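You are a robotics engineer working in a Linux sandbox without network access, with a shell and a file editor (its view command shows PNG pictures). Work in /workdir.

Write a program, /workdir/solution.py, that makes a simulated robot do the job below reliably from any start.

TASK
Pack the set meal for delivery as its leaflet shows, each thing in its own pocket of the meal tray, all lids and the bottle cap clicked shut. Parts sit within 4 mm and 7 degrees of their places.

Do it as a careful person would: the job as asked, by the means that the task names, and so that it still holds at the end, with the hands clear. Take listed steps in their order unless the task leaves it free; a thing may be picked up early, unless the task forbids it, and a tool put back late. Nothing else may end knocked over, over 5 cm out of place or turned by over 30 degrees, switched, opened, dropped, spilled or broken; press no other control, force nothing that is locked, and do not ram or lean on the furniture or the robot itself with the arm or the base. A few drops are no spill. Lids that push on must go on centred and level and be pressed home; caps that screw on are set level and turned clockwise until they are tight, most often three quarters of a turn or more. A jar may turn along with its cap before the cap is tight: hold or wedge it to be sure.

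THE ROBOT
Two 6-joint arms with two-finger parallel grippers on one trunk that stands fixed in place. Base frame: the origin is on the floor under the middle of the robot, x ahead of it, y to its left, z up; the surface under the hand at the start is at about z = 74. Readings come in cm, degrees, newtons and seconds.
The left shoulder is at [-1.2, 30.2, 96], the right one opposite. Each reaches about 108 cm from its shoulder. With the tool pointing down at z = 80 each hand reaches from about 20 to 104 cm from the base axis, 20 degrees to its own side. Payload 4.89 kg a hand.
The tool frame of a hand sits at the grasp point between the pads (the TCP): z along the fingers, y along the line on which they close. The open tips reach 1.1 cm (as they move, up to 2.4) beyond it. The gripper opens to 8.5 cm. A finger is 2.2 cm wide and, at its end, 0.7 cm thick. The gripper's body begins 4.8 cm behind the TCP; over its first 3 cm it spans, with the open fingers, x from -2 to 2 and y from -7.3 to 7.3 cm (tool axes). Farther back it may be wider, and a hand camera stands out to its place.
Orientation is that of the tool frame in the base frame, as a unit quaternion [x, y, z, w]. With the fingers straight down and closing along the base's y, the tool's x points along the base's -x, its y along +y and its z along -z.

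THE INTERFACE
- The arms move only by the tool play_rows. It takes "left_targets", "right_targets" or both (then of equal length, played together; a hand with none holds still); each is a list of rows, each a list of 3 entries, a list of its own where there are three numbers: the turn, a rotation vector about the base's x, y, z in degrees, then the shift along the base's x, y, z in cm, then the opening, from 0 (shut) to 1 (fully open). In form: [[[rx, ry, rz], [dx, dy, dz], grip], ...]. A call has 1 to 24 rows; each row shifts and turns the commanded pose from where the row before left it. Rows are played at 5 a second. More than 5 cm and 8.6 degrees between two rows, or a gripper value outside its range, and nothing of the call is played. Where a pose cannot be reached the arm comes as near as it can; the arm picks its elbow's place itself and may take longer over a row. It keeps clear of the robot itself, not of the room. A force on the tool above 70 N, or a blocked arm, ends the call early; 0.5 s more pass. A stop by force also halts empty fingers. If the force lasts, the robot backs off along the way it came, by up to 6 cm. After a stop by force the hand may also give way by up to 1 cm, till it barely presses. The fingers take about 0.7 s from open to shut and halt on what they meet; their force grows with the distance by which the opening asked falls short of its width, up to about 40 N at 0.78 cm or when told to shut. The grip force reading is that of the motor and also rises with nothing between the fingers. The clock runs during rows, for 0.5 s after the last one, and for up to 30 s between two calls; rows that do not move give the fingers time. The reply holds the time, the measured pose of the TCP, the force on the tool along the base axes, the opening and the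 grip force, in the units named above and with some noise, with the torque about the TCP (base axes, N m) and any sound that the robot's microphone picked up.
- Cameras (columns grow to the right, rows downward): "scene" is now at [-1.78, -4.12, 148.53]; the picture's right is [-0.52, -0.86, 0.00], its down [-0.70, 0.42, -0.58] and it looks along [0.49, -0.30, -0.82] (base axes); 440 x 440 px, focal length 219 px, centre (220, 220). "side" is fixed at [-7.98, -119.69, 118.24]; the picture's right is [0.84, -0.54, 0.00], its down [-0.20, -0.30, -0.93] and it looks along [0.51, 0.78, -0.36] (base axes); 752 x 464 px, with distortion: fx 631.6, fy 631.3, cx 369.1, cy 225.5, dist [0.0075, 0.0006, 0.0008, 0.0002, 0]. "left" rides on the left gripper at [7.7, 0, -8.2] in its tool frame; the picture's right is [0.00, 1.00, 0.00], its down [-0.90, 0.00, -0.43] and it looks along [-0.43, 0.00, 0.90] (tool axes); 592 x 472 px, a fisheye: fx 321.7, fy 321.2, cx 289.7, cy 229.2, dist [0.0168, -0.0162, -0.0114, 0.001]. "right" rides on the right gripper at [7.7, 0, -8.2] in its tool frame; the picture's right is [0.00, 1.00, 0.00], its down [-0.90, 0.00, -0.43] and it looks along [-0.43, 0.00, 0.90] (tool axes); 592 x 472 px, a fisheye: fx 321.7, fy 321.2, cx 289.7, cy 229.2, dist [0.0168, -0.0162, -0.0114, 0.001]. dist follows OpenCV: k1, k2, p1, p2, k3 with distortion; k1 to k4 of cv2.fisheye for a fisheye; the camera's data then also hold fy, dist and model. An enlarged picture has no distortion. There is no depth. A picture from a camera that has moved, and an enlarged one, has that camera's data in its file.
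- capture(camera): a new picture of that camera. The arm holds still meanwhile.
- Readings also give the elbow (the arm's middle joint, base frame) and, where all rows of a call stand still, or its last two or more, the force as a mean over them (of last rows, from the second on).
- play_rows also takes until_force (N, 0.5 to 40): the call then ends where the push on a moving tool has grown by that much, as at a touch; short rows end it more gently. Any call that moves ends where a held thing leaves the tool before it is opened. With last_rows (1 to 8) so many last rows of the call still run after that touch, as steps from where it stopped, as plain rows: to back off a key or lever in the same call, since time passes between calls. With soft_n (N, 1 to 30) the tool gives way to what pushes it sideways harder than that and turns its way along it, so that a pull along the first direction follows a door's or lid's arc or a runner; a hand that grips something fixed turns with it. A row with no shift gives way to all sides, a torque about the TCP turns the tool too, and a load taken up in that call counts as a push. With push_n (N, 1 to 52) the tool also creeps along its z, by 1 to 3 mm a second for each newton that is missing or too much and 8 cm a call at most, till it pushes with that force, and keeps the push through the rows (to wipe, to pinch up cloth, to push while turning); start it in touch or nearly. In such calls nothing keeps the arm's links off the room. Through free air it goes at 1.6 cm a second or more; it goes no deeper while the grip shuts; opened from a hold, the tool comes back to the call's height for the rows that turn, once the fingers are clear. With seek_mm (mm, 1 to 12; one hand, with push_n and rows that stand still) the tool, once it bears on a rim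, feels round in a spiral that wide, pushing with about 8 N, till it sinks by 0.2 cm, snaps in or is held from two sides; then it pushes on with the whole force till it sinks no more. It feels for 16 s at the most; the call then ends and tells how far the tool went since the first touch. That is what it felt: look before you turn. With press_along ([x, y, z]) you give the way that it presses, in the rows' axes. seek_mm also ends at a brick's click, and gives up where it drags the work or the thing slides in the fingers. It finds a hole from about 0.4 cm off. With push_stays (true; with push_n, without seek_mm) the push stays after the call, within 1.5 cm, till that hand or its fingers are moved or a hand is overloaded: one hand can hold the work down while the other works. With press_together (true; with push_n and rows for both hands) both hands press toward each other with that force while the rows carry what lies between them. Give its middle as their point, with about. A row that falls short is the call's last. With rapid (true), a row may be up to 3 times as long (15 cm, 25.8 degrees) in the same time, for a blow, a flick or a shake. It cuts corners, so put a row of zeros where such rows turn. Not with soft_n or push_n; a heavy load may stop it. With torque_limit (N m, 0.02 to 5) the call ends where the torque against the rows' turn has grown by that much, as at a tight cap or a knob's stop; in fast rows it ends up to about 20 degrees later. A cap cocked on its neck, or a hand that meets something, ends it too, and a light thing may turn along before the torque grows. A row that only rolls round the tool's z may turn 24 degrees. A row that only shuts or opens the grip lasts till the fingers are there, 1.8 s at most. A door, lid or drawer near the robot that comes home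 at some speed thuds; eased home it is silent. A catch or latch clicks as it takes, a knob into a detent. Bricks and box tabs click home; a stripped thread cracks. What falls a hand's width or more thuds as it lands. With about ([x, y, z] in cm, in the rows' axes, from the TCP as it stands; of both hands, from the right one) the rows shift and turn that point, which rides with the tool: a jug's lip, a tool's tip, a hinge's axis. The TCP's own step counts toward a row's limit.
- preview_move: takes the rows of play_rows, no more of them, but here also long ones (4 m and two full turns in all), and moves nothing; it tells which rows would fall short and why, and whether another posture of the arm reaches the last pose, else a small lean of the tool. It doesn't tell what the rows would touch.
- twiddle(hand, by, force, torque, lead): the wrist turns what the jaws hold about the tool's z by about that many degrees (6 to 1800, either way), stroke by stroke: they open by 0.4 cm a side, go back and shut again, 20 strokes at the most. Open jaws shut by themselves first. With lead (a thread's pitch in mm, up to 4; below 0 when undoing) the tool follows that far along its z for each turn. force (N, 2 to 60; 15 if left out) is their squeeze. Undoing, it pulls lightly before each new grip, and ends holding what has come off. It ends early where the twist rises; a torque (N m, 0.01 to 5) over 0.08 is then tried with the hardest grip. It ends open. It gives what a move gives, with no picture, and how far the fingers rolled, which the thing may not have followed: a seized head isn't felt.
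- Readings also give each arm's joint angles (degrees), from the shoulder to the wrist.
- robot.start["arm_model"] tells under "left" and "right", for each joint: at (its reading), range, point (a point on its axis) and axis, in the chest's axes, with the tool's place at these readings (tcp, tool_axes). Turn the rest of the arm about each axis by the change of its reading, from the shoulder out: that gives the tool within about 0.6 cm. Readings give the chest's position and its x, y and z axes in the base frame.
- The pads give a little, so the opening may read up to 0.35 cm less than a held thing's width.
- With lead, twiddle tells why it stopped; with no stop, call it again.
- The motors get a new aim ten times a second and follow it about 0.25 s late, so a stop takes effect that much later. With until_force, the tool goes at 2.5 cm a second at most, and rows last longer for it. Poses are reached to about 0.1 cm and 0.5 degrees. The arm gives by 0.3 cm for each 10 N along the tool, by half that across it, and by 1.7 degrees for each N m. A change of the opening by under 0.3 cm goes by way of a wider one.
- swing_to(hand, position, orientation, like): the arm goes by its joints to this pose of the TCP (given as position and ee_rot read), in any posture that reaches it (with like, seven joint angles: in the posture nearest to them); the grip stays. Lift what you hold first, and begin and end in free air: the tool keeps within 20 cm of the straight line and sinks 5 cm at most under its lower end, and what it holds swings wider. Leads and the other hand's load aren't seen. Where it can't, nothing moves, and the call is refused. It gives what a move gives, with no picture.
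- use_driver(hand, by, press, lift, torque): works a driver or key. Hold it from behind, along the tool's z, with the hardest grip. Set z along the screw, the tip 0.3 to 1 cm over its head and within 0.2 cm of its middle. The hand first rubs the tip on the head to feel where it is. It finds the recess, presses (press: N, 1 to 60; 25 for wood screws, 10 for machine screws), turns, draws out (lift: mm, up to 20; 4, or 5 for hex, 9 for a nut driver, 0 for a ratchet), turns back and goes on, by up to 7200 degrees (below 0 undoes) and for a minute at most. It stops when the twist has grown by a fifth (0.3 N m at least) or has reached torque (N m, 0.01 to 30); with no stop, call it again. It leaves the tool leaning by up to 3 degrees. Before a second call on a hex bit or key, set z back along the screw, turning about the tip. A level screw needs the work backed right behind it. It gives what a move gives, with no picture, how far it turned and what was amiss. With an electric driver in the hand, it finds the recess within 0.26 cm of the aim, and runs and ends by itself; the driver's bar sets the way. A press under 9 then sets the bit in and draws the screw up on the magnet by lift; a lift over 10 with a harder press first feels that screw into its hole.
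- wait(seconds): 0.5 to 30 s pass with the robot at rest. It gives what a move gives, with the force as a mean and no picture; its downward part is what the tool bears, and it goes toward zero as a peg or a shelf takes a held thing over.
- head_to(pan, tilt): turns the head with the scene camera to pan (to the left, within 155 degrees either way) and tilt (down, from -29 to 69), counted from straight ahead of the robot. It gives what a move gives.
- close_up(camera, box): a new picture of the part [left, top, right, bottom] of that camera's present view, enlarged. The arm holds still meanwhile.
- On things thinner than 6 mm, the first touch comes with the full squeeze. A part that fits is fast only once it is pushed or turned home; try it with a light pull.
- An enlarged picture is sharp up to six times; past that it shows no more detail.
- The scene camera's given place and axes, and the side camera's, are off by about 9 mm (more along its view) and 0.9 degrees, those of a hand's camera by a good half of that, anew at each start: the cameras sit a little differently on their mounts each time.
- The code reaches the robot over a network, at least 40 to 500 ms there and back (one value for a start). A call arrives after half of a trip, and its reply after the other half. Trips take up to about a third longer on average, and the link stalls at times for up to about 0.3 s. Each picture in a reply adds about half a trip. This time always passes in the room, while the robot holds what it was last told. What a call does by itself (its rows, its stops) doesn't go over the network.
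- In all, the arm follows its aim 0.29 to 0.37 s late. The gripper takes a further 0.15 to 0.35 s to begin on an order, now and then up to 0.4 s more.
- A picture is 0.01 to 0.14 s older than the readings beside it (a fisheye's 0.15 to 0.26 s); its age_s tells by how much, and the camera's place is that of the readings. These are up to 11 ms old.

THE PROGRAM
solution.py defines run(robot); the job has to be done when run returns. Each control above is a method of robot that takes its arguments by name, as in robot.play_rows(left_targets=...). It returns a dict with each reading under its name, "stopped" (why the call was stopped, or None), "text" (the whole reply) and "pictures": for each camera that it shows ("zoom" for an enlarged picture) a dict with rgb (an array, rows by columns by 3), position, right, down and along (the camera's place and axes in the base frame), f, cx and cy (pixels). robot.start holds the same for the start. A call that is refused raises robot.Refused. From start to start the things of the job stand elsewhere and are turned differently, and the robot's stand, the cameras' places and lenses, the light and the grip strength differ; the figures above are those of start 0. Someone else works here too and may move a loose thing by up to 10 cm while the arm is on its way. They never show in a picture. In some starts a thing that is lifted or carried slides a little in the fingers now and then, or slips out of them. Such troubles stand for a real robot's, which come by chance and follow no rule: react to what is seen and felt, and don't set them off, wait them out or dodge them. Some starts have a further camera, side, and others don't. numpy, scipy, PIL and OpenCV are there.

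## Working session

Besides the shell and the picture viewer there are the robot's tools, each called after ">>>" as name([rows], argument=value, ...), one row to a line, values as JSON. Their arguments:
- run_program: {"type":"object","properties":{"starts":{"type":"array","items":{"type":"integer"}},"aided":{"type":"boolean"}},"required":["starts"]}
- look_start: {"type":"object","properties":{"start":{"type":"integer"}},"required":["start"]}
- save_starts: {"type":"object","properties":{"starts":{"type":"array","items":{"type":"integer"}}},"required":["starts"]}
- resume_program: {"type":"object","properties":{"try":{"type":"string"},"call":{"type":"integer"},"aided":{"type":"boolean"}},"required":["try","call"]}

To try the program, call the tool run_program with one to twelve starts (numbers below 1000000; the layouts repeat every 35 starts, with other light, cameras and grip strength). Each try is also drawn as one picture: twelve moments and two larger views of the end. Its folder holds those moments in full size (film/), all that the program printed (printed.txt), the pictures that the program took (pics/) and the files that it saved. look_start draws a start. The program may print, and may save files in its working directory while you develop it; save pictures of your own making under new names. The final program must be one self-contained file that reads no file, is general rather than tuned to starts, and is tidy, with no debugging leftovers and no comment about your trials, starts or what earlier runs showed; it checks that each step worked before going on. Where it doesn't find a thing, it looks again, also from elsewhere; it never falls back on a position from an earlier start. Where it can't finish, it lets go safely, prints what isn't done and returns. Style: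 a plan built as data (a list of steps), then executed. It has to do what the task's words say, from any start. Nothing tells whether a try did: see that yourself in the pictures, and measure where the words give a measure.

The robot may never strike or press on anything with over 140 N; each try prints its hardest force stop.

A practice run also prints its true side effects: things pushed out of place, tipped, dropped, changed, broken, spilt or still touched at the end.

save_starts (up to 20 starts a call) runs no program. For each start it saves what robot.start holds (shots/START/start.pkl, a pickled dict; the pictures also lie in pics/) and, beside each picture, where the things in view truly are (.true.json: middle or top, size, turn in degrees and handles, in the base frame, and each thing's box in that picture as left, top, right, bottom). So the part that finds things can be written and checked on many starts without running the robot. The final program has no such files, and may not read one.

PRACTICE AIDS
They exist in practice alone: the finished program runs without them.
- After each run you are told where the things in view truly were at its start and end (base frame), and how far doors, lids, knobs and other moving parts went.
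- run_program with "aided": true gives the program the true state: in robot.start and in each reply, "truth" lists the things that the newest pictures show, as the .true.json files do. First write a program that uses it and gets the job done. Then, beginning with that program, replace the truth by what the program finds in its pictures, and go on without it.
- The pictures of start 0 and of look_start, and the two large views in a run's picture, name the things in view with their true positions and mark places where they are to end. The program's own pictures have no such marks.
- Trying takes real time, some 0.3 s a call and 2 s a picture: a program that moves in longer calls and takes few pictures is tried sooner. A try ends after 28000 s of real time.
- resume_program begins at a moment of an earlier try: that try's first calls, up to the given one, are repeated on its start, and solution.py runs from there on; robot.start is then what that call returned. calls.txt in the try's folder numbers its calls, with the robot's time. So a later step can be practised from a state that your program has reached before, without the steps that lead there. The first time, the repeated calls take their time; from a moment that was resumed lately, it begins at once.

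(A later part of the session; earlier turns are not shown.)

```bash
cd /workdir && ls -la . src && cat build.sh && wc -l src/* && cat src/a_head.py src/b_geom.py
```

```text
.:
total 136
drwxr-xr-x  7 agent agent  4096 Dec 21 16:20 .
drwxr-xr-x 22 root  root   4096 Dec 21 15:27 ..
-rw-r--r--  1 agent agent    42 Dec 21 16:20 build.sh
-rw-r--r--  1 agent agent  4263 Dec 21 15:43 cal0.py
-rw-r--r--  1 agent agent   774 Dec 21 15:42 cam0.py
-rw-r--r--  1 agent agent 28597 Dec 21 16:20 core.py
-rw-r--r--  1 agent agent   831 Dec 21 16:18 dev.py
-rw-r--r--  1 agent agent  1249 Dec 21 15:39 e1.py
-rw-r--r--  1 agent agent  1207 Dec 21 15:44 e2.py
-rw-r--r--  1 agent agent  1384 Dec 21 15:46 e3.py
-rw-r--r--  1 agent agent   631 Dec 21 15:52 e4.py
-rw-r--r--  1 agent agent   818 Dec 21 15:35 mont.py
drwxr-xr-x  2 agent agent  4096 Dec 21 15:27 pics
drwxr-xr-x 21 agent agent  4096 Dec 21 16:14 runs
drwxr-xr-x 22 agent agent  4096 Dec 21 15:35 shots
-rw-r--r--  1 agent agent 25833 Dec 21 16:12 solution.py
drwxr-xr-x  2 agent agent  4096 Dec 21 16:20 src
drwxr-xr-x  3 agent agent  4096 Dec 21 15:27 start0
-rw-r--r--  1 agent agent  1287 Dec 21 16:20 t_find.py
-rw-r--r--  1 agent agent   221 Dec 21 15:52 truth.py
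-rw-r--r--  1 agent agent  2725 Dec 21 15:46 xlib.py

src:
total 60
drwxr-xr-x 2 agent agent 4096 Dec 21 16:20 .
drwxr-xr-x 7 agent agent 4096 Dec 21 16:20 ..
-rw-r--r-- 1 agent agent 4335 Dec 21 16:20 a_head.py
-rw-r--r-- 1 agent agent 4582 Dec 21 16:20 b_geom.py
-rw-r--r-- 1 agent agent 9171 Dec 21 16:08 c_view.py
-rw-r--r-- 1 agent agent 4762 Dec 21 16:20 d_find.py
-rw-r--r-- 1 agent agent 5747 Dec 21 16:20 e_arm.py
-rw-r--r-- 1 agent agent 5096 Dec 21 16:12 x_survey.py
cd /workdir; cat src/[a-h]_*.py > core.py
  117 src/a_head.py
  139 src/b_geom.py
  207 src/c_view.py
  107 src/d_find.py
  120 src/e_arm.py
   91 src/x_survey.py
  781 total
"""Pack the set meal into its tray, in the order that the leaflet shows.

Lengths are in cm, angles in degrees, forces in N, all in the robot's base frame.
"""
from dataclasses import dataclass, field, replace

import cv2
import numpy as np
from scipy import ndimage
from scipy.optimize import least_squares
from scipy.spatial.transform import Rotation

HANDS = ("left", "right")

# The tray in its own frame: x to the right and y away from someone who reads its lettering.
TRAY_SIZE = (30.0, 25.3)
TRAY_TOP = 1.6
TRAY_CORNER = 0.9
POCKET_FLOOR = 0.4


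@dataclass(frozen=True)
class Pocket:
    x: float
    y: float
    length: float
    width: float = 0.0  # 0 for a round pocket
    turn: float = 0.0


POCKETS = {
    "kimchi": Pocket(-10.8, 8.95, 4.86),
    "radish": Pocket(-3.6, 8.95, 4.86),
    "spinach": Pocket(3.6, 8.95, 4.86),
    "beans": Pocket(10.8, 8.95, 4.86),
    "carrot": Pocket(11.6, 1.35, 4.86),
    "rice": Pocket(-9.0, 1.35, 9.88, 5.08),
    "omelette": Pocket(2.6, 1.35, 9.88, 5.08),
    "roll": Pocket(-7.2, -5.45, 13.48, 4.28),
    "yoghurt": Pocket(3.5, -5.45, 3.95),
    "soy": Pocket(8.2, -5.45, 2.55),
    "seaweed": Pocket(12.4, -6.05, 5.39, 2.45, 90.0),
    "cutlery": Pocket(-3.0, -10.45, 20.39, 2.68),
}


@dataclass(frozen=True)
class Colour:
    """Ranges of hue, saturation, lightness against the table's, and share of the table's own tint."""
    hue: tuple = None
    saturation: tuple = (-9, 9)
    light: tuple = (-9, 9)
    tint: tuple = (-9, 9)


@dataclass(frozen=True)
class Ring:
    """A level edge of a thing; `side` says from where it shows: "near", "far" or "all"."""
    z: float
    length: float
    width: float = 0.0
    corner: float = 0.0
    side: str = "all"
    inside: int = 0  # 1 if it is lighter inside than outside, -1 if darker, 0 if either


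@dataclass(frozen=True)
class Kind:
    name: str
    length: float
    width: float  # 0 for a round thing
    height: float
    colour: Colour
    face: Ring  # the outline by which it is spotted
    rings: tuple  # the edges by which it is measured
    hold: float  # height of the fingertips over its foot
    count: int = 1
    crisp: float = 0.5  # how much its outline counts against its colour


def cup(name, colour):
    rings = (Ring(3.8, 5.1, side="far", inside=1), Ring(3.4, 5.1, side="near", inside=1))
    return Kind(name, 5.1, 0, 3.8, colour, Ring(3.8, 4.9), rings, 1.8)


def tub(name, colour):
    return Kind(name, 10.0, 5.2, 3.8, colour, Ring(3.8, 10.0, 5.2), (Ring(3.8, 10.0, 5.2, 0.6),), 1.8)


def lid(name, long, wide, count):
    rings = (Ring(1.0, long, wide, 0.2, "far"), Ring(1.0, long, wide, 0.2, "near", 1), Ring(0.0, long, wide, 0.2, "near", -1))
    return Kind(name, long, wide, 1.0, Colour(tint=(-0.1, 0.75), saturation=(-1, 0.27), light=(-0.5, 0.2)),
                Ring(1.0, long, wide), rings, 0.15, count, 0.65)


PALE = Colour(saturation=(-1, 0.13), light=(0.04, 9), tint=(-9, 0.5))
KINDS = {kind.name: kind for kind in (
    cup("kimchi", Colour((-39, -5), (0.25, 9))),
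    cup("carrot", Colour((-73, -39), (0.25, 9))),
    cup("radish", Colour((-105, -73), (0.25, 9))),
    cup("spinach", Colour((-155, -107), (0.25, 9))),
    cup("beans", Colour(saturation=(-1, 0.22), light=(-9, -0.3))),
    tub("rice", PALE),
    tub("omelette", Colour((-115, -68), (0.09, 9), (-0.15, 9))),
    lid("cup lid", 5.7, 0, 5),
    lid("tub lid", 10.6, 5.8, 2),
    Kind("roll", 12.8, 4.0, 3.8, PALE, Ring(2.8, 12.6, 3.8),
         (Ring(2.9, 12.8, 4.0, 1.3, "far"), Ring(0.9, 12.8, 4.0, 1.3, "near")), 1.5, crisp=0.25),
    Kind("yoghurt", 3.8, 0, 7.5, Colour((-170, -125), (0.45, 9)), Ring(7.5, 2.4), (Ring(7.5, 2.4, inside=-1),), 3.2),
    Kind("soy", 2.4, 0, 5.0, Colour(saturation=(-1, 0.25), light=(-9, -0.3)), Ring(2.4, 2.5),
         (Ring(5.0, 1.15, side="far", inside=1), Ring(4.0, 1.15, side="near", inside=1),
          Ring(3.2, 2.4, side="far", inside=-1)), 1.6, crisp=0.3),
    Kind("seaweed", 5.2, 2.2, 4.5, Colour((165, 205), (0.3, 9)), Ring(4.5, 5.1, 2.1), (Ring(4.4, 5.15, 2.15, 0.4),), 2.0),
    Kind("cutlery", 20.0, 2.4, 2.2, Colour((-92, -52), (0.13, 9)), Ring(2.2, 20.0, 2.4), (Ring(2.2, 20.0, 2.4, 0.3),), 1.3),
    Kind("cap", 1.6, 0, 1.3, Colour((-25, 20), (0.25, 9)), Ring(1.2, 1.6),
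         (Ring(1.3, 1.6, side="far"), Ring(0.0, 1.6, side="near")), 0.2, crisp=0.35),
)}


class Trouble(Exception):
    """A step did not work out."""


# ---------------------------------------------------------------- geometry

def wrap(angle, period=360.0):
    return (angle + period / 2) % period - period / 2


def heading(angle):
    a = np.radians(angle)
    return np.stack([np.cos(a), np.sin(a)], -1)


def bearing(v):
    return np.degrees(np.arctan2(v[..., 1], v[..., 0]))


def turn2(angle):
    c, s = heading(angle)
    return np.array([[c, -s], [s, c]])


def turn3(axis, angle):
    return Rotation.from_euler(axis, angle, degrees=True).as_matrix()


def lift3(xy, z):
    xy = np.asarray(xy, float)
    return np.concatenate([xy, np.broadcast_to(z, xy.shape[:-1])[..., None]], -1)


def length(v):
    return np.linalg.norm(v, axis=-1)


def outline(long, wide, corner=0.0, step=0.25):
    """Points and outward normals round a circle (wide = 0) or along the straight sides of a box."""
    if not wide:
        normals = heading(np.linspace(0, 360, max(24, int(np.pi * long / step)), endpoint=False))
        return normals * long / 2, normals
    points, normals = [], []
    for normal, out, side in (((1, 0), long, wide), ((-1, 0), long, wide), ((0, 1), wide, long), ((0, -1), wide, long)):
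        half = side / 2 - corner
        along = np.linspace(-half, half, max(7, int(2 * half / step)))
        points.append(np.multiply(normal, out / 2) + np.outer(along, (-normal[1], normal[0])))
        normals.append(np.tile(normal, (len(along), 1)))
    return np.vstack(points), np.vstack(normals).astype(float)


def outside(local, long, wide):
    """Signed distance of points from a circle (wide = 0) or a box about the origin."""
    if not wide:
        return length(local) - long / 2
    over = np.abs(local) - (long / 2, wide / 2)
    return length(np.maximum(over, 0)) + np.minimum(over.max(-1), 0)


FINGERS_DOWN = np.diag([-1.0, 1.0, -1.0])


@dataclass
class Pose:
    place: np.ndarray
    axes: np.ndarray

    @staticmethod
    def of(place, yaw, lean=0.0):
        """The hand's camera faces along `yaw`; `lean` tips the fingers toward the camera's side."""
        return Pose(np.array(place, float), turn3("z", yaw) @ FINGERS_DOWN @ turn3("y", lean))

    @property
    def yaw(self):
        return float(bearing(self.axes[:2, 1])) - 90.0

    @property
    def lean(self):
        return float(np.degrees(np.arctan2(self.axes[2, 0], -self.axes[2, 2])))

    def shifted(self, shift):
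        return Pose(self.place + shift, self.axes)

    def at_height(self, z):
        return Pose(lift3(self.place[:2], z), self.axes)

    def __matmul__(self, other):
        return Pose(self.place + self.axes @ other.place, self.axes @ other.axes)

    def inverse(self):
        return Pose(-self.axes.T @ self.place, self.axes.T)


@dataclass
class Grid:
    """A square raster over the table; rows run along y, columns along x."""
    centre: np.ndarray
    half: float
    cell: float

    def __post_init__(self):
        self.size = 2 * int(round(self.half / self.cell)) + 1
        axis = (np.arange(self.size) - self.size // 2) * self.cell
        self.xy = np.stack(np.meshgrid(axis, axis), -1) + self.centre

    def index(self, xy):
        ij = np.round((np.asarray(xy) - self.centre) / self.cell).astype(int) + self.size // 2
        ij = np.clip(ij, 0, self.size - 1)
        return ij[..., 1], ij[..., 0]


# ---------------------------------------------------------------- the gripper's shape

FULL_OPENING = 8.5


def tip_reach(opening):
    """How far the fingertips stand beyond the TCP."""
    return float(np.interp(opening, [0, 2.1, 3.4, 4.7, 5.9, 7.2, 8.5], [2.42, 2.40, 2.33, 2.15, 1.91, 1.58, 1.08]))


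def gripper_boxes(opening):
    """The fingers, their links and the palm as (low, high) corners in the tool frame."""
    tip, gap = tip_reach(opening), opening / 2
    boxes = [((-3.8, -4.3, -9.0), (3.8, 4.3, -7.0)), ((-2.0, -4.3, -7.0), (2.0, 4.3, -4.8))]
    for x, y0, y1, z0, z1 in ((1.1, gap, gap + 0.75, tip - 1.9, tip),
                              (1.1, gap, gap + 1.4, tip - 3.8, tip - 1.9),
                              (2.0, max(gap - 1.0, 0.0), gap + 3.1, -7.8, tip - 3.8)):
        boxes += [((-x, y0, z0), (x, y1, z1)), ((-x, -y1, z0), (x, -y0, z1))]
    return np.array(boxes)


def box_points(low, high, step):
    """Points spread over the surface of a box."""
    axes = [np.linspace(a, b, int(np.ceil((b - a) / step)) + 1) for a, b in zip(low, high)]
    points = np.stack(np.meshgrid(*axes), -1).reshape(-1, 3)
    return points[(np.isclose(points, low) | np.isclose(points, high)).any(1)]
```

```bash
cd /workdir && cat src/c_view.py src/d_find.py
```

```text
# ---------------------------------------------------------------- pictures

class View:
    """A picture with its camera. `mount` corrects the stated camera pose: a shift and a turn in its own axes."""

    def __init__(self, picture, mount=None, tool=None, opening=FULL_OPENING):
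        self.picture, self.tool, self.opening = picture, tool, opening
        self.rgb = np.asarray(picture["rgb"], np.float32)
        self.focal = np.array([picture["f"], picture.get("fy", picture["f"])])
        self.middle = np.array([picture["cx"], picture["cy"]]) - 0.5
        self.fisheye = picture["dist"] if picture.get("model") == "fisheye" else None
        u, _, v = np.linalg.svd(np.stack([picture["right"], picture["down"], picture["along"]], 1))
        self.stated_axes = u @ v
        self.remount(np.zeros(6) if mount is None else mount)
        self.usable = self.find_usable()

    def remount(self, mount):
        self.place = np.asarray(self.picture["position"], float) + self.stated_axes @ mount[:3]
        self.axes = self.stated_axes @ Rotation.from_rotvec(mount[3:], degrees=True).as_matrix()

    def stretch(self, angle):
        k, s = self.fisheye, angle * angle
        return 1 + s * (k[0] + s * (k[1] + s * (k[2] + s * k[3])))

    def project(self, points):
        q = (points - self.place) @ self.axes
        if self.fisheye is None:
            scale = 1 / np.maximum(q[..., 2], 1e-3)
        else:
            radius = np.hypot(q[..., 0], q[..., 1]) + 1e-9
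            angle = np.minimum(np.arctan2(radius, q[..., 2]), 1.3)
            scale = angle * self.stretch(angle) / radius
        return q[..., :2] * scale[..., None] * self.focal + self.middle

    def rays(self, pixels):
        """Unit rays through pixels, in the camera's own axes."""
        q = (pixels - self.middle) / self.focal
        if self.fisheye is None:
            return lift3(q, 1.0) / length(lift3(q, 1.0))[..., None]
        radius = length(q) + 1e-9
        angle = radius
        for _ in range(8):
            angle = radius / self.stretch(angle)
        return lift3(q * (np.sin(angle) / radius)[..., None], np.cos(angle))

    def land(self, rays, z):
        """Where rays meet the level plane at height z."""
        way = rays @ self.axes.T
        return self.place[:2] + way[:, :2] * ((z - self.place[2]) / way[:, 2])[:, None]

    def find_usable(self):
        """The pixels that show the room, not the lens's rim or the hand's own gripper."""
        rows, cols = self.rgb.shape[:2]
        usable = np.zeros((rows, cols), np.uint8)
        usable[2:-2, 2:-2] = 1
        if self.fisheye is not None:
            v, u = np.mgrid[:rows, :cols]
            usable[np.hypot(u - self.middle[0], v - self.middle[1]) > 0.97 * self.focal[0]] = 0
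        if self.tool is not None:
            for low, high in gripper_boxes(self.opening)[1:]:
                pixels = self.project(box_points(low - 0.1, high + 0.1, 1.0) @ self.tool.axes.T + self.tool.place)
                cv2.fillConvexPoly(usable, cv2.convexHull(np.round(pixels).astype(np.int32)), 0)
        return usable

    def sample(self, points, image=None):
        """What the picture (or an image made from it) shows at a 2-d array of points, and where it shows them."""
        pixels = self.project(points).astype(np.float32)
        values = cv2.remap(self.rgb if image is None else image, pixels, None, cv2.INTER_LINEAR,
                           borderMode=cv2.BORDER_REPLICATE)
        return values, cv2.remap(self.usable, pixels, None, cv2.INTER_NEAREST) > 0


def chroma(rgb):
    """Red over green and blue over green, as logarithms: nearly the same in light and in shade."""
    logs = np.log(np.maximum(rgb, 0) + 12.0)
    return np.stack([logs[..., 0] - logs[..., 1], logs[..., 2] - logs[..., 1]], -1)


def redness(rgb):
    return np.clip((chroma(rgb)[..., 0] - 0.12) / 0.3, 0, 1) * (chroma(rgb)[..., 1] > -0.35) * (rgb[..., 0] > 35)


def correlate(image, kernel):
    return cv2.filter2D(image.astype(np.float32), -1, kernel.astype(np.float32), borderType=cv2.BORDER_CONSTANT)


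def peak_along(strength):
    """For each row, where it is strongest (to a fraction of a sample) and how strong; 0 if that is at an end."""
    rows, best = np.arange(len(strength)), strength.argmax(1)
    inner = np.clip(best, 1, strength.shape[1] - 2)
    before, top, after = (strength[rows, inner + k] for k in (-1, 0, 1))
    shift = np.clip(0.5 * (before - after) / np.minimum(before - 2 * top + after, -1e-6), -0.5, 0.5)
    return inner + shift, np.where(best == inner, top, 0.0)


# ---------------------------------------------------------------- the tray

@dataclass
class Tray:
    xy: np.ndarray
    yaw: float
    top: float

    def to_base(self, local):
        return local @ turn2(self.yaw).T + self.xy

    def to_local(self, xy):
        return (xy - self.xy) @ turn2(self.yaw)

    def pocket(self, name):
        pocket = POCKETS[name]
        return self.to_base(np.array([pocket.x, pocket.y])), self.yaw + pocket.turn


def tray_pattern(cell):
    """Kernels that weigh the tray's red face against its pockets and surroundings, for each turn."""
    patch = Grid(np.zeros(2), 22, cell).xy
    kernels = {}
    for yaw in range(-180, 180, 4):
        local = patch @ turn2(yaw)
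        edge = outside(local, *TRAY_SIZE)
        face = edge < 0
        for p in POCKETS.values():
            face &= outside((local - (p.x, p.y)) @ turn2(p.turn), p.length, p.width) > 0
        rest = ~face & (edge < 2)
        kernels[yaw] = face / face.sum() - rest / rest.sum()
    return kernels


TRAY_CELL = 0.7
TRAY_PATTERN = tray_pattern(TRAY_CELL)


def spot_tray(view, centre, half, top):
    """The tray's rough pose from the pattern of its red face, and how well that pattern matches (0 to 1)."""
    grid = Grid(centre, half + 22, TRAY_CELL)
    rgb, seen = view.sample(lift3(grid.xy, top))
    evidence = (redness(rgb) - 0.35) * seen
    best = (None, -np.inf)
    for yaw, kernel in TRAY_PATTERN.items():
        score = correlate(evidence, kernel)
        at = np.unravel_index(score.argmax(), score.shape)
        if score[at] > best[1]:
            best = (Tray(grid.xy[at].copy(), float(yaw), top), float(score[at]))
    return best


def tray_contour():
    """Points on the rims of the pockets and of the tray, with normals that point onto the red face."""
    points, normals = outline(*TRAY_SIZE, TRAY_CORNER + 0.3, 0.5)
    parts = [(points, -normals, "")]
    for name, p in POCKETS.items():
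        points, normals = outline(p.length, p.width, 0.5, 0.4)
        parts.append((points @ turn2(p.turn).T + (p.x, p.y), normals @ turn2(p.turn).T, name))
    return (np.vstack([p[0] for p in parts]), np.vstack([p[1] for p in parts]),
            np.concatenate([np.full(len(p[0]), p[2], "U10") for p in parts]))


TRAY_POINTS, TRAY_NORMALS, TRAY_PARTS = tray_contour()


def tray_edges(view, tray, span, wanted):
    """Finds the tray's edges near their expected places: contour indices, rays, and how many were looked for."""
    steps = np.linspace(-span - 0.15, span + 0.15, int((span + 0.15) / 0.02) + 1)
    away = (TRAY_NORMALS * (tray.to_local(view.place[:2]) - TRAY_POINTS)).sum(1) > 0
    index = np.flatnonzero(wanted & ((TRAY_PARTS != "") | away))
    lines = lift3(tray.to_base(TRAY_POINTS[index, None] + TRAY_NORMALS[index, None] * steps[:, None]), tray.top)
    rgb, seen = view.sample(lines)
    rise = ndimage.gaussian_filter1d(rgb[..., 0] - 0.5 * rgb[..., 1], 1.5, axis=1, order=1) / 0.04
    at, strength = peak_along(rise)
    rows = np.arange(len(index))
    face = rgb[rows, np.minimum(at.astype(int) + 6, len(steps) - 1)]
    good = seen.all(1) & (strength > 25) & (redness(face) > 0.3)
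    points = lines[:, 0] + (lines[:, 1] - lines[:, 0]) * at[:, None]
    return index[good], view.rays(view.project(points[good])), int(seen.all(1).sum())


def tray_misfit(view, tray, index, rays):
    return ((tray.to_local(view.land(rays, tray.top)) - TRAY_POINTS[index]) * TRAY_NORMALS[index]).sum(1)


def fit_tray(views, tray, wanted=None, mount=None, spans=(0.5, 0.25, 0.15)):
    """Refines the tray's pose, and the camera's mount if one is given.

    Returns the tray, the mount, the share of its edges in view that agree, and their number.
    """
    wanted = np.ones(len(TRAY_POINTS), bool) if wanted is None else wanted
    first = np.r_[tray.xy, tray.yaw, [] if mount is None else mount]
    centre = np.r_[first[:3], np.zeros(len(first) - 3)]

    def unpack(x):
        for view in views if mount is not None else ():
            view.remount(x[3:])
        return Tray(x[:2].copy(), float(x[2]), tray.top)

    def misfits(x, edges):
        guess = unpack(x)
        return np.concatenate([tray_misfit(v, guess, index, rays) for v, (index, rays, _) in zip(views, edges)])

    x = first
    for span in spans:
        edges = [tray_edges(view, unpack(x), span, wanted) for view in views]
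        x = least_squares(lambda x: np.r_[misfits(x, edges) / (0.2 * span), x - centre], x, loss="cauchy", max_nfev=30).x
    agree = int((np.abs(misfits(x, edges)) < 0.1).sum())
    return unpack(x), x[3:], agree / max(sum(e[2] for e in edges), 1), agree


# ---------------------------------------------------------------- the things

@dataclass(eq=False)
class Thing:
    kind: Kind
    xy: np.ndarray
    yaw: float
    foot: float
    score: float = 1.0
    packed: bool = False

    @property
    def pose(self):
        return Pose(lift3(self.xy, self.foot), turn3("z", self.yaw))

    def gap(self, xy):
        """Distance of points from its footprint."""
        return outside((xy - self.xy) @ turn2(self.yaw), self.kind.length, self.kind.width)


def table_colour(view):
    """The colour of the blue table in this picture."""
    rgb = view.rgb[::4, ::4][view.usable[::4, ::4] > 0]
    red, blue = chroma(rgb).T
    bare = (blue - red > 0.12) & (red < -0.05) & (blue > 0)
    return np.median(rgb[bare], 0) if bare.sum() > 100 else np.array([125.0, 160.0, 180.0])


def colour_features(rgb, table):
    tone, own = chroma(rgb), chroma(table)
    light = np.log((rgb.mean(-1) + 12) / (table.mean() + 12))
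    return np.concatenate([tone, light[..., None], (tone @ own / (own @ own))[..., None]], -1)


def within(value, limits, softness):
    return np.clip(np.minimum(value - limits[0], limits[1] - value) / softness + 0.5, 0, 1)


def colour_match(features, colour):
    match = (within(length(features[..., :2]), colour.saturation, 0.07)
             * within(features[..., 2], colour.light, 0.12) * within(features[..., 3], colour.tint, 0.25))
    if colour.hue:
        middle = np.mean(colour.hue)
        match = match * within(middle + wrap(bearing(features[..., :2]) - middle), colour.hue, 10.0)
    return match


def steepness(view, points):
    way = view.place - points
    return np.clip((way[..., 2] / length(way) - 0.5) / 0.35, 0, 1)


class Layer:
    """What several views agree on in one level plane: colours, and edges with their (doubled) direction."""

    def __init__(self, views, grid, z):
        points = lift3(grid.xy, z)
        total = np.zeros((grid.size, grid.size, 6), np.float32)
        weight = np.zeros((grid.size, grid.size), np.float32)
        for view in views:
            rgb, seen = view.sample(points)
            trust = (ndimage.minimum_filter(seen, 5) * steepness(view, points) ** 2).astype(np.float32)
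            rgb = cv2.GaussianBlur(rgb, (0, 0), 0.7)
            dx, dy = (cv2.Sobel(rgb, -1, *order) / 8 for order in ((1, 0), (0, 1)))
            power = (dx * dx + dy * dy).sum(-1) + 80.0
            total[..., :4] += colour_features(rgb, table_colour(view)) * trust[..., None]
            total[..., 4] += (dx * dx - dy * dy).sum(-1) / power * trust
            total[..., 5] += (2 * dx * dy).sum(-1) / power * trust
            weight += trust
        total /= np.maximum(weight, 1e-4)[..., None]
        self.grid, self.seen, self.colours, self.edges = grid, weight > 1e-3, total[..., :4], total[..., 4:]

    def match(self, kind):
        """For each cell, how well a thing of this kind fits there (0 to 1), and at which turn."""
        face, cell = kind.face, self.grid.cell
        patch = Grid(np.zeros(2), np.hypot(face.length, face.width) / 2 + 1.6, cell).xy
        coloured = colour_match(self.colours, kind.colour) * self.seen
        best, turns = np.full((2, self.grid.size, self.grid.size), -1.0)
        for yaw in np.arange(0, 180, min(8.0, 60 / face.length) if face.width else 180):
            edge = outside(patch @ turn2(yaw), face.length, face.width)
            slope = np.stack(np.gradient(edge)[::-1], -1)
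            line = np.exp(-(edge / (0.8 * cell)) ** 2)
            double = heading(2 * bearing(slope)) * (line / line.sum())[..., None]
            core, halo = edge < -0.15 * (face.width or face.length), (edge > 0.5) & (edge < 1.5)
            crisp = sum(correlate(self.edges[..., k], double[..., k]) for k in (0, 1))
            blob = correlate(coloured, core / core.sum() - halo / halo.sum())
            score = np.maximum(crisp, 0) ** kind.crisp * np.maximum(blob, 0) ** (1 - kind.crisp)
            turns[score > best] = yaw
            best = np.maximum(best, score)
        return best, turns


def spot_things(views, kinds, grid, foot, allowed=True, most=8):
    """The likeliest places of things of these kinds that stand at height `foot`, best first."""
    layers, found = {}, []
    for kind in kinds:
        if kind.face.z not in layers:
            layers[kind.face.z] = Layer(views, grid, foot + kind.face.z)
        score, turns = layers[kind.face.z].match(kind)
        score = score * allowed
        for _ in range(most):
            at = np.unravel_index(score.argmax(), score.shape)
            found.append(Thing(kind, grid.xy[at].copy(), float(turns[at]), foot, float(score[at])))
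            score[found[-1].gap(grid.xy) < 1.0] = 0
    return sorted(found, key=lambda thing: -thing.score)
```

```bash
cd /workdir && cat src/e_arm.py src/x_survey.py dev.py truth.py mont.py t_find.py
```

```text
# ---------------------------------------------------------------- the arms

ROW_SHIFT, ROW_TURN, MOST_ROWS = 4.4, 8.0, 24


class Arm:
    """One arm: what it can reach, and its moves."""

    def __init__(self, link, hand):
        self.link, self.hand = link, hand
        self.mount = np.zeros(6)
        self.opening = FULL_OPENING
        start = link.robot.start
        model = start["arm_model"][hand]
        points, axes = np.array(model["point"]) + start["chest position"], np.array(model["axis"])
        across = axes[1]
        self.base = lift3(points[0, :2], points[1, 2])
        self.upper, self.fore = (length(np.cross(points[b] - points[a], across)) for a, b in ((1, 3), (3, 4)))
        self.wrist_step = abs((points[6] - points[5]) @ axes[5])
        self.tool_length = abs((np.add(model["tcp"], start["chest position"]) - points[5]) @ axes[6])
        self.offset = (points[5] - self.base) @ across

    @property
    def pose(self):
        reading = self.link.reading
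        return Pose(np.array(reading[self.hand + "_position"], float),
                    Rotation.from_quat(reading[self.hand + "_ee_rot"]).as_matrix())

    @property
    def width(self):
        return self.link.reading[self.hand + "_opening"]

    @property
    def force(self):
        reading = self.link.reading
        return np.array(reading.get(self.hand + "_mean force", reading[self.hand + "_wrist_force"]), float)

    def posture(self, place, axes):
        """For tool poses: the room left to the ends of reach, the last joint's angle, and points along the arm."""
        along = axes[..., 2]
        wrist = place - self.tool_length * along
        radius = np.maximum(length(wrist[..., :2] - self.base[:2]), abs(self.offset) + 0.01)
        swing = bearing(wrist - self.base) - np.degrees(np.arcsin(self.offset / radius))
        out, across = lift3(heading(swing), 0.0), lift3(heading(swing + 90), 0.0)
        step = np.cross(along, across)
        step /= length(step)[..., None]
        bend = wrist - self.wrist_step * step
        ahead, up = ((bend - self.base) * out).sum(-1), bend[..., 2] - self.base[2]
        span = np.hypot(ahead, up)
        room = np.minimum(self.upper + self.fore - 0.3 - span, np.minimum(span - 17.0, ahead - 6.0))
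        roll = np.degrees(np.arctan2((np.cross(axes[..., 0], step) * along).sum(-1), -(step * axes[..., 0]).sum(-1)))
        rise = np.arctan2(up, ahead) + np.arccos(
            np.clip((self.upper ** 2 + span ** 2 - self.fore ** 2) / (2 * self.upper * span), -1, 1))
        elbow = self.base + self.upper * (out * np.cos(rise)[..., None] + np.multiply.outer(np.sin(rise), (0, 0, 1)))
        return room, roll, swing, (elbow, bend - self.offset * across, bend, wrist)

    def reaches(self, pose):
        room, roll = self.posture(pose.place, pose.axes)[:2]
        return bool(room > 0 and abs(roll) < 171)

    def arc(self, start, goal):
        """Poses from one to the other, round the arm's base and without winding the wrist past its stop."""
        ends = []
        for pose in (start, goal):
            swing = self.posture(pose.place, pose.axes)[2]
            offset = pose.place[:2] - self.base[:2]
            ends.append([length(offset), bearing(offset), pose.place[2], swing + wrap(pose.yaw - swing), pose.lean])
        a, b = np.array(ends)
        way = np.hypot(max(a[0], b[0]) * np.radians(b[1] - a[1]), np.hypot(b[0] - a[0], b[2] - a[2]))
        count = int(np.ceil(max(way / 4.0, np.hypot(b[3] - a[3], b[4] - a[4]) / 7.7, 1)))
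        return [Pose.of(lift3(self.base[:2] + r * heading(angle), z), yaw, lean)
                for r, angle, z, yaw, lean in np.linspace(a, b, count + 1)[1:]]

    def rows_through(self, poses, stride=ROW_SHIFT):
        rows, last = [], self.pose
        for pose in poses:
            shift = pose.place - last.place
            turn = Rotation.from_matrix(pose.axes @ last.axes.T).as_rotvec(degrees=True)
            count = int(np.ceil(max(length(shift) / stride, length(turn) / ROW_TURN, 1)))
            rows += [(turn / count, shift / count)] * count
            last = pose
        return rows

    def play(self, rows, **options):
        """Plays (turn, shift) rows with the present grip; returns why they were cut short, or None."""
        grip = min(self.opening / FULL_OPENING, 1.0)
        rows = [[np.round(turn, 4).tolist(), np.round(shift, 4).tolist(), grip] for turn, shift in rows]
        for first in range(0, len(rows), MOST_ROWS):
            reply = self.link.call("play_rows", **{self.hand + "_targets": rows[first:first + MOST_ROWS]}, **options)
            if reply["stopped"]:
                return reply["stopped"]
        return None

    def rest(self, count=1, **options):
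        return self.play([(np.zeros(3), np.zeros(3))] * count, **options)

    def follow(self, poses, stride=ROW_SHIFT):
        """Moves through free air and comes to rest."""
        stopped = self.play(self.rows_through(poses, stride) + [(np.zeros(3), np.zeros(3))] * 2)
        if stopped or length(self.pose.place - poses[-1].place) > 1.5:
            raise Trouble(f"the {self.hand} arm did not get through ({stopped})")

    def look(self):
        picture = self.link.robot.capture(camera=self.hand)["pictures"][self.hand]
        return View(picture, self.mount, self.pose, self.width)


class Link:
    """The robot, its newest readings and the sounds heard so far."""

    def __init__(self, robot):
        self.robot, self.reading, self.sounds = robot, robot.start, []

    def call(self, control, **arguments):
        self.reading = getattr(self.robot, control)(**arguments)
        if self.reading.get("heard"):
            self.sounds.append(str(self.reading["heard"]))
        return self.reading

import pickle
def table_hull(views, tray, table):
    grid = Grid(tray.xy, 70, 1.0)
    samples = [v.sample(lift3(grid.xy, table)) for v in views]
    ring = np.abs(outside(tray.to_local(grid.xy), *TRAY_SIZE) - 5) < 3
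    tint = np.median(np.vstack([chroma(rgb[ring & seen]) for rgb, seen in samples]), 0)
    votes = sum((chroma(rgb) @ tint > 0.55 * tint @ tint) & (rgb[..., 2] > 60) & seen for rgb, seen in samples)
    count = sum(seen.astype(int) for _, seen in samples)
    bare = ndimage.binary_opening((votes > 0) & (votes >= 0.5 * count), np.ones((3, 3)))
    labels, _ = ndimage.label(bare)
    bare = np.isin(labels, np.unique(labels[ring & bare]))
    hull = np.zeros(bare.shape, np.uint8)
    cv2.fillConvexPoly(hull, cv2.convexHull(np.argwhere(bare)[:, ::-1].astype(np.int32)), 1)
    return grid, ndimage.distance_transform_edt(hull) - ndimage.distance_transform_edt(1 - hull)

def coverage(view, pose, points):
    move = view.tool @ pose.inverse()
    points = points @ move.axes.T + move.place
    way = view.place - points
    steep = (way @ move.axes[:, 2]) / length(way)
    return view.sample(points[None])[1][0] * np.clip((steep - 0.6) / 0.25, 0, 1)

def run(robot):
    link = Link(robot)
    arms = {h: Arm(link, h) for h in HANDS}
    P = robot.start['pictures']
    first = [View(P[h], None, arms[h].pose) for h in HANDS] + [View(P['scene'])]
    best = max((spot_tray(v, np.array([60., 0]), 60, 75.6) for v in first), key=lambda b: b[1])
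    tray = best[0]
    H = 104
    def park(a):
        side = 1 if a.hand == 'left' else -1
        goal = Pose.of(lift3(a.base[:2] + 34 * heading(20 * side), H), 0)
        up = a.pose.at_height(max(a.pose.place[2], H))
        a.follow([up] + a.arc(up, goal))
    use = [a for a in arms.values() if length(tray.xy - a.base[:2]) < 88]
    for a in arms.values(): park(a)
    out = []; views = []; own = {}
    for a in sorted(use, key=lambda a: length(tray.xy - a.base[:2])):
        b = bearing(tray.xy - a.base[:2]); mine = []
        for rel, z, lean, back in ((0, H, 0, 6), (-70, 88, 0, 2), (-120, 100, 0, 2), (120, 100, 12, 2), (70, 88, -10, 2)):
            xy = tray.xy - back * heading(b + rel)
            while not a.reaches(Pose.of(lift3(xy, z), b + rel, lean)): xy = xy - heading(b)
            a.follow(a.arc(a.pose, Pose.of(lift3(xy, z), b + rel, lean)))
            mine.append(a.look()); out.append(('cal', a.hand, mine[-1].picture, a.pose.place, a.pose.axes, a.width))
            if len(mine) == 1:
                tray, s = spot_tray(mine[0], tray.xy, 8, 75.6)
        tray, a.mount, share, n = fit_tray(mine, tray, mount=a.mount, spans=(1.2, 0.8, 0.5, 0.25, 0.15, 0.15))
        print(a.hand, tray.xy.round(2), round(tray.yaw,2), a.mount.round(2), round(share,2))
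        views += mine; own[a] = mine[0]
        a.follow(a.arc(a.pose, mine[0].tool))
        park(a)
    grid, depth = table_hull(views, tray, 74)
    zone = (depth > -3) & (length(grid.xy - tray.xy) < 54) & (outside(tray.to_local(grid.xy), *TRAY_SIZE) > 0)
    cells = lift3(grid.xy[::3, ::3][zone[::3, ::3]], 76)
    had = sum(coverage(v, v.tool, cells) for v in views)
    options = []
    for a in use:
        for xy in grid.xy[::9, ::9].reshape(-1, 2):
            az = bearing(xy - a.base[:2])
            if depth[grid.index(xy)] < -8 or depth[grid.index(xy + 12 * heading(az))] < 0 or length(xy - tray.xy) > 55: continue
            if any(length(xy - o.base[:2]) < length(xy - a.base[:2]) - 15 for o in use): continue
            for rel, lean in ((0, 0), (80, 0), (-80, 0), (155, 25), (-155, 25)):
                pose = Pose.of(lift3(xy, H), az + rel, lean)
                if a.reaches(pose): options.append((a, pose, coverage(own[a], pose, cells)))
    chosen = []
    while len(chosen) < 16:
        gains = [o[2] @ (0.5 ** had) for o in options]
        k = int(np.argmax(gains))
        if gains[k] < 10: break
        a, pose, cover = options[k]; had = had + cover; chosen.append((a, pose))
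        options = [o for o in options if length(o[1].place - pose.place) > 12]
    for a in use:
        mine = [p for o, p in chosen if o is a]
        while mine:
            k = min(range(len(mine)), key=lambda k: len(a.arc(a.pose, mine[k])))
            a.follow(a.arc(a.pose, mine.pop(k)))
            views.append(a.look()); out.append(('survey', a.hand, views[-1].picture, a.pose.place, a.pose.axes, a.width))
        park(a)
    r = robot.close_up(camera='scene', box=[140, 110, 300, 230])
    if 'side' in P and SIDE:
        sv = View(P['side'])
        pts = [t['centre'] for t in robot.start['truth'] if t['name'][:3] in ('soy', 'yog', 'foi', 'ric', 'sea', 'kim')] + [arms['right'].pose.place + [0, 0, 4]]
        for c in pts:
            u, v = sv.project(np.array(c, float)); w = 63
            u = np.clip(u, w, 752 - w); v = np.clip(v, w, 464 - w)
            robot.close_up(camera='side', box=[int(u - w), int(v - w), int(u + w), int(v + w)])
    pickle.dump(dict(shots=out, tray=(tray.xy, tray.yaw), mounts={h: a.mount for h, a in arms.items()}), open('survey.pkl', 'wb'))
    print(len(out), 'views')
SIDE = False
import pickle,glob,time,numpy as np,cv2
from core import *
from truth import truth
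from mont import mont
np.set_printoptions(precision=2,suppress=True,linewidth=170)
def load(d):
    S=pickle.load(open(d+'/survey.pkl','rb'))
    V=[View(p,S['mounts'][h],Pose(pl,ax),w) for tag,h,p,pl,ax,w in S['shots']]
    return V,Tray(S['tray'][0],S['tray'][1],75.6)
def mosaic(V,grid,z,cos=0.62):
    P=lift3(grid.xy,z); L=[]
    for v in V:
        rgb,seen=v.sample(P); d=v.place-P
        seen&=d[...,2]/length(d)>cos
        rgb[~seen]=np.nan; L.append(rgb)
    L=np.array(L); return np.nan_to_num(np.nanmedian(L,0)),(~np.isnan(L[...,0])).sum(0)
def show(im): return np.clip(im,0,255).astype(np.uint8)[::-1,:,::-1].copy()
def sets():
    for d in sorted(glob.glob('runs/*/survey.pkl')):
        d=d[:-11]; yield int(d.split('start')[1]),d
import json,glob,numpy as np
def truth(i):
    T={}
    for f in glob.glob(f'shots/{i%35}/pics/*.true.json'):
        for t in json.load(open(f))['things']: T[(t['name'],tuple(t['centre']))]=t
    return list(T.values())
import sys,cv2,numpy as np
def mont(files,out,cols=3,scale=1.0,labels=True):
    ims=[]
    for f in files:
        im=cv2.imread(f) if isinstance(f,str) else f
        if im is None: continue
        if scale!=1: im=cv2.resize(im,None,fx=scale,fy=scale,interpolation=cv2.INTER_AREA if scale<1 else cv2.INTER_CUBIC)
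        im=im.copy()
        if labels and isinstance(f,str): cv2.putText(im,f[-32:],(3,14),0,0.45,(0,255,255),1)
        ims.append(im)
    h=max(i.shape[0] for i in ims);w=max(i.shape[1] for i in ims)
    rows=(len(ims)+cols-1)//cols
    M=np.zeros((rows*h,cols*w,3),np.uint8)
    for k,i in enumerate(ims):
        M[k//cols*h:k//cols*h+i.shape[0],k%cols*w:k%cols*w+i.shape[1]]=i
    cv2.imwrite(out,M)
if __name__=='__main__':
    mont(sys.argv[4:],sys.argv[1],int(sys.argv[2]),float(sys.argv[3]))
from dev import *
import sys
NM={'kimchi cup':'kimchi','pickled radish cup':'radish','spinach cup':'spinach','braised bean cup':'beans','carrot salad cup':'carrot','rice tub':'rice','rolled omelette tub':'omelette','foil rice roll':'roll','yoghurt drink':'yoghurt','soy sauce bottle':'soy','seaweed packet':'seaweed','cutlery box':'cutlery','round lid':'cup lid'}
def one(sd):
    s,d=sd
    V,tray=load(d); t0=time.time()
    g=Grid(tray.xy,58,0.25); ok=(outside(tray.to_local(g.xy),*TRAY_SIZE)>0.5)&(length(g.xy-tray.xy)<58)
    F=spot_things(V,KINDS.values(),g,74,ok)
    T=[(NM[t['name']],np.array(t['centre'][:2])) for t in truth(s) if t['name'] in NM]
    o='%d (%.0fs): '%(s,time.time()-t0)
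    for n,k in KINDS.items():
        f=[x for x in F if x.kind is k]
        e=[min(length(x.xy-p) for x in f[:k.count]) for m,p in T if m==n]
        o+='%s %.2f/%.2f%s  '%(n[:5],f[k.count-1].score,f[k.count].score,' ERR%.1f'%max(e) if e and max(e)>0.45 else '')
        if n=='tub lid': o+=str([(round(length(x.xy-[6,-42])),round(wrap(x.yaw-bearing(x.xy-[6,-42]),180))) for x in f[:2]])
    pickle.dump(F,open(d+'/found.pkl','wb'))
    return o
if __name__=='__main__':
    from multiprocessing import Pool
    cv2.setNumThreads(1)
    for o in Pool(2).imap(one,list(sets())): print(o)
```

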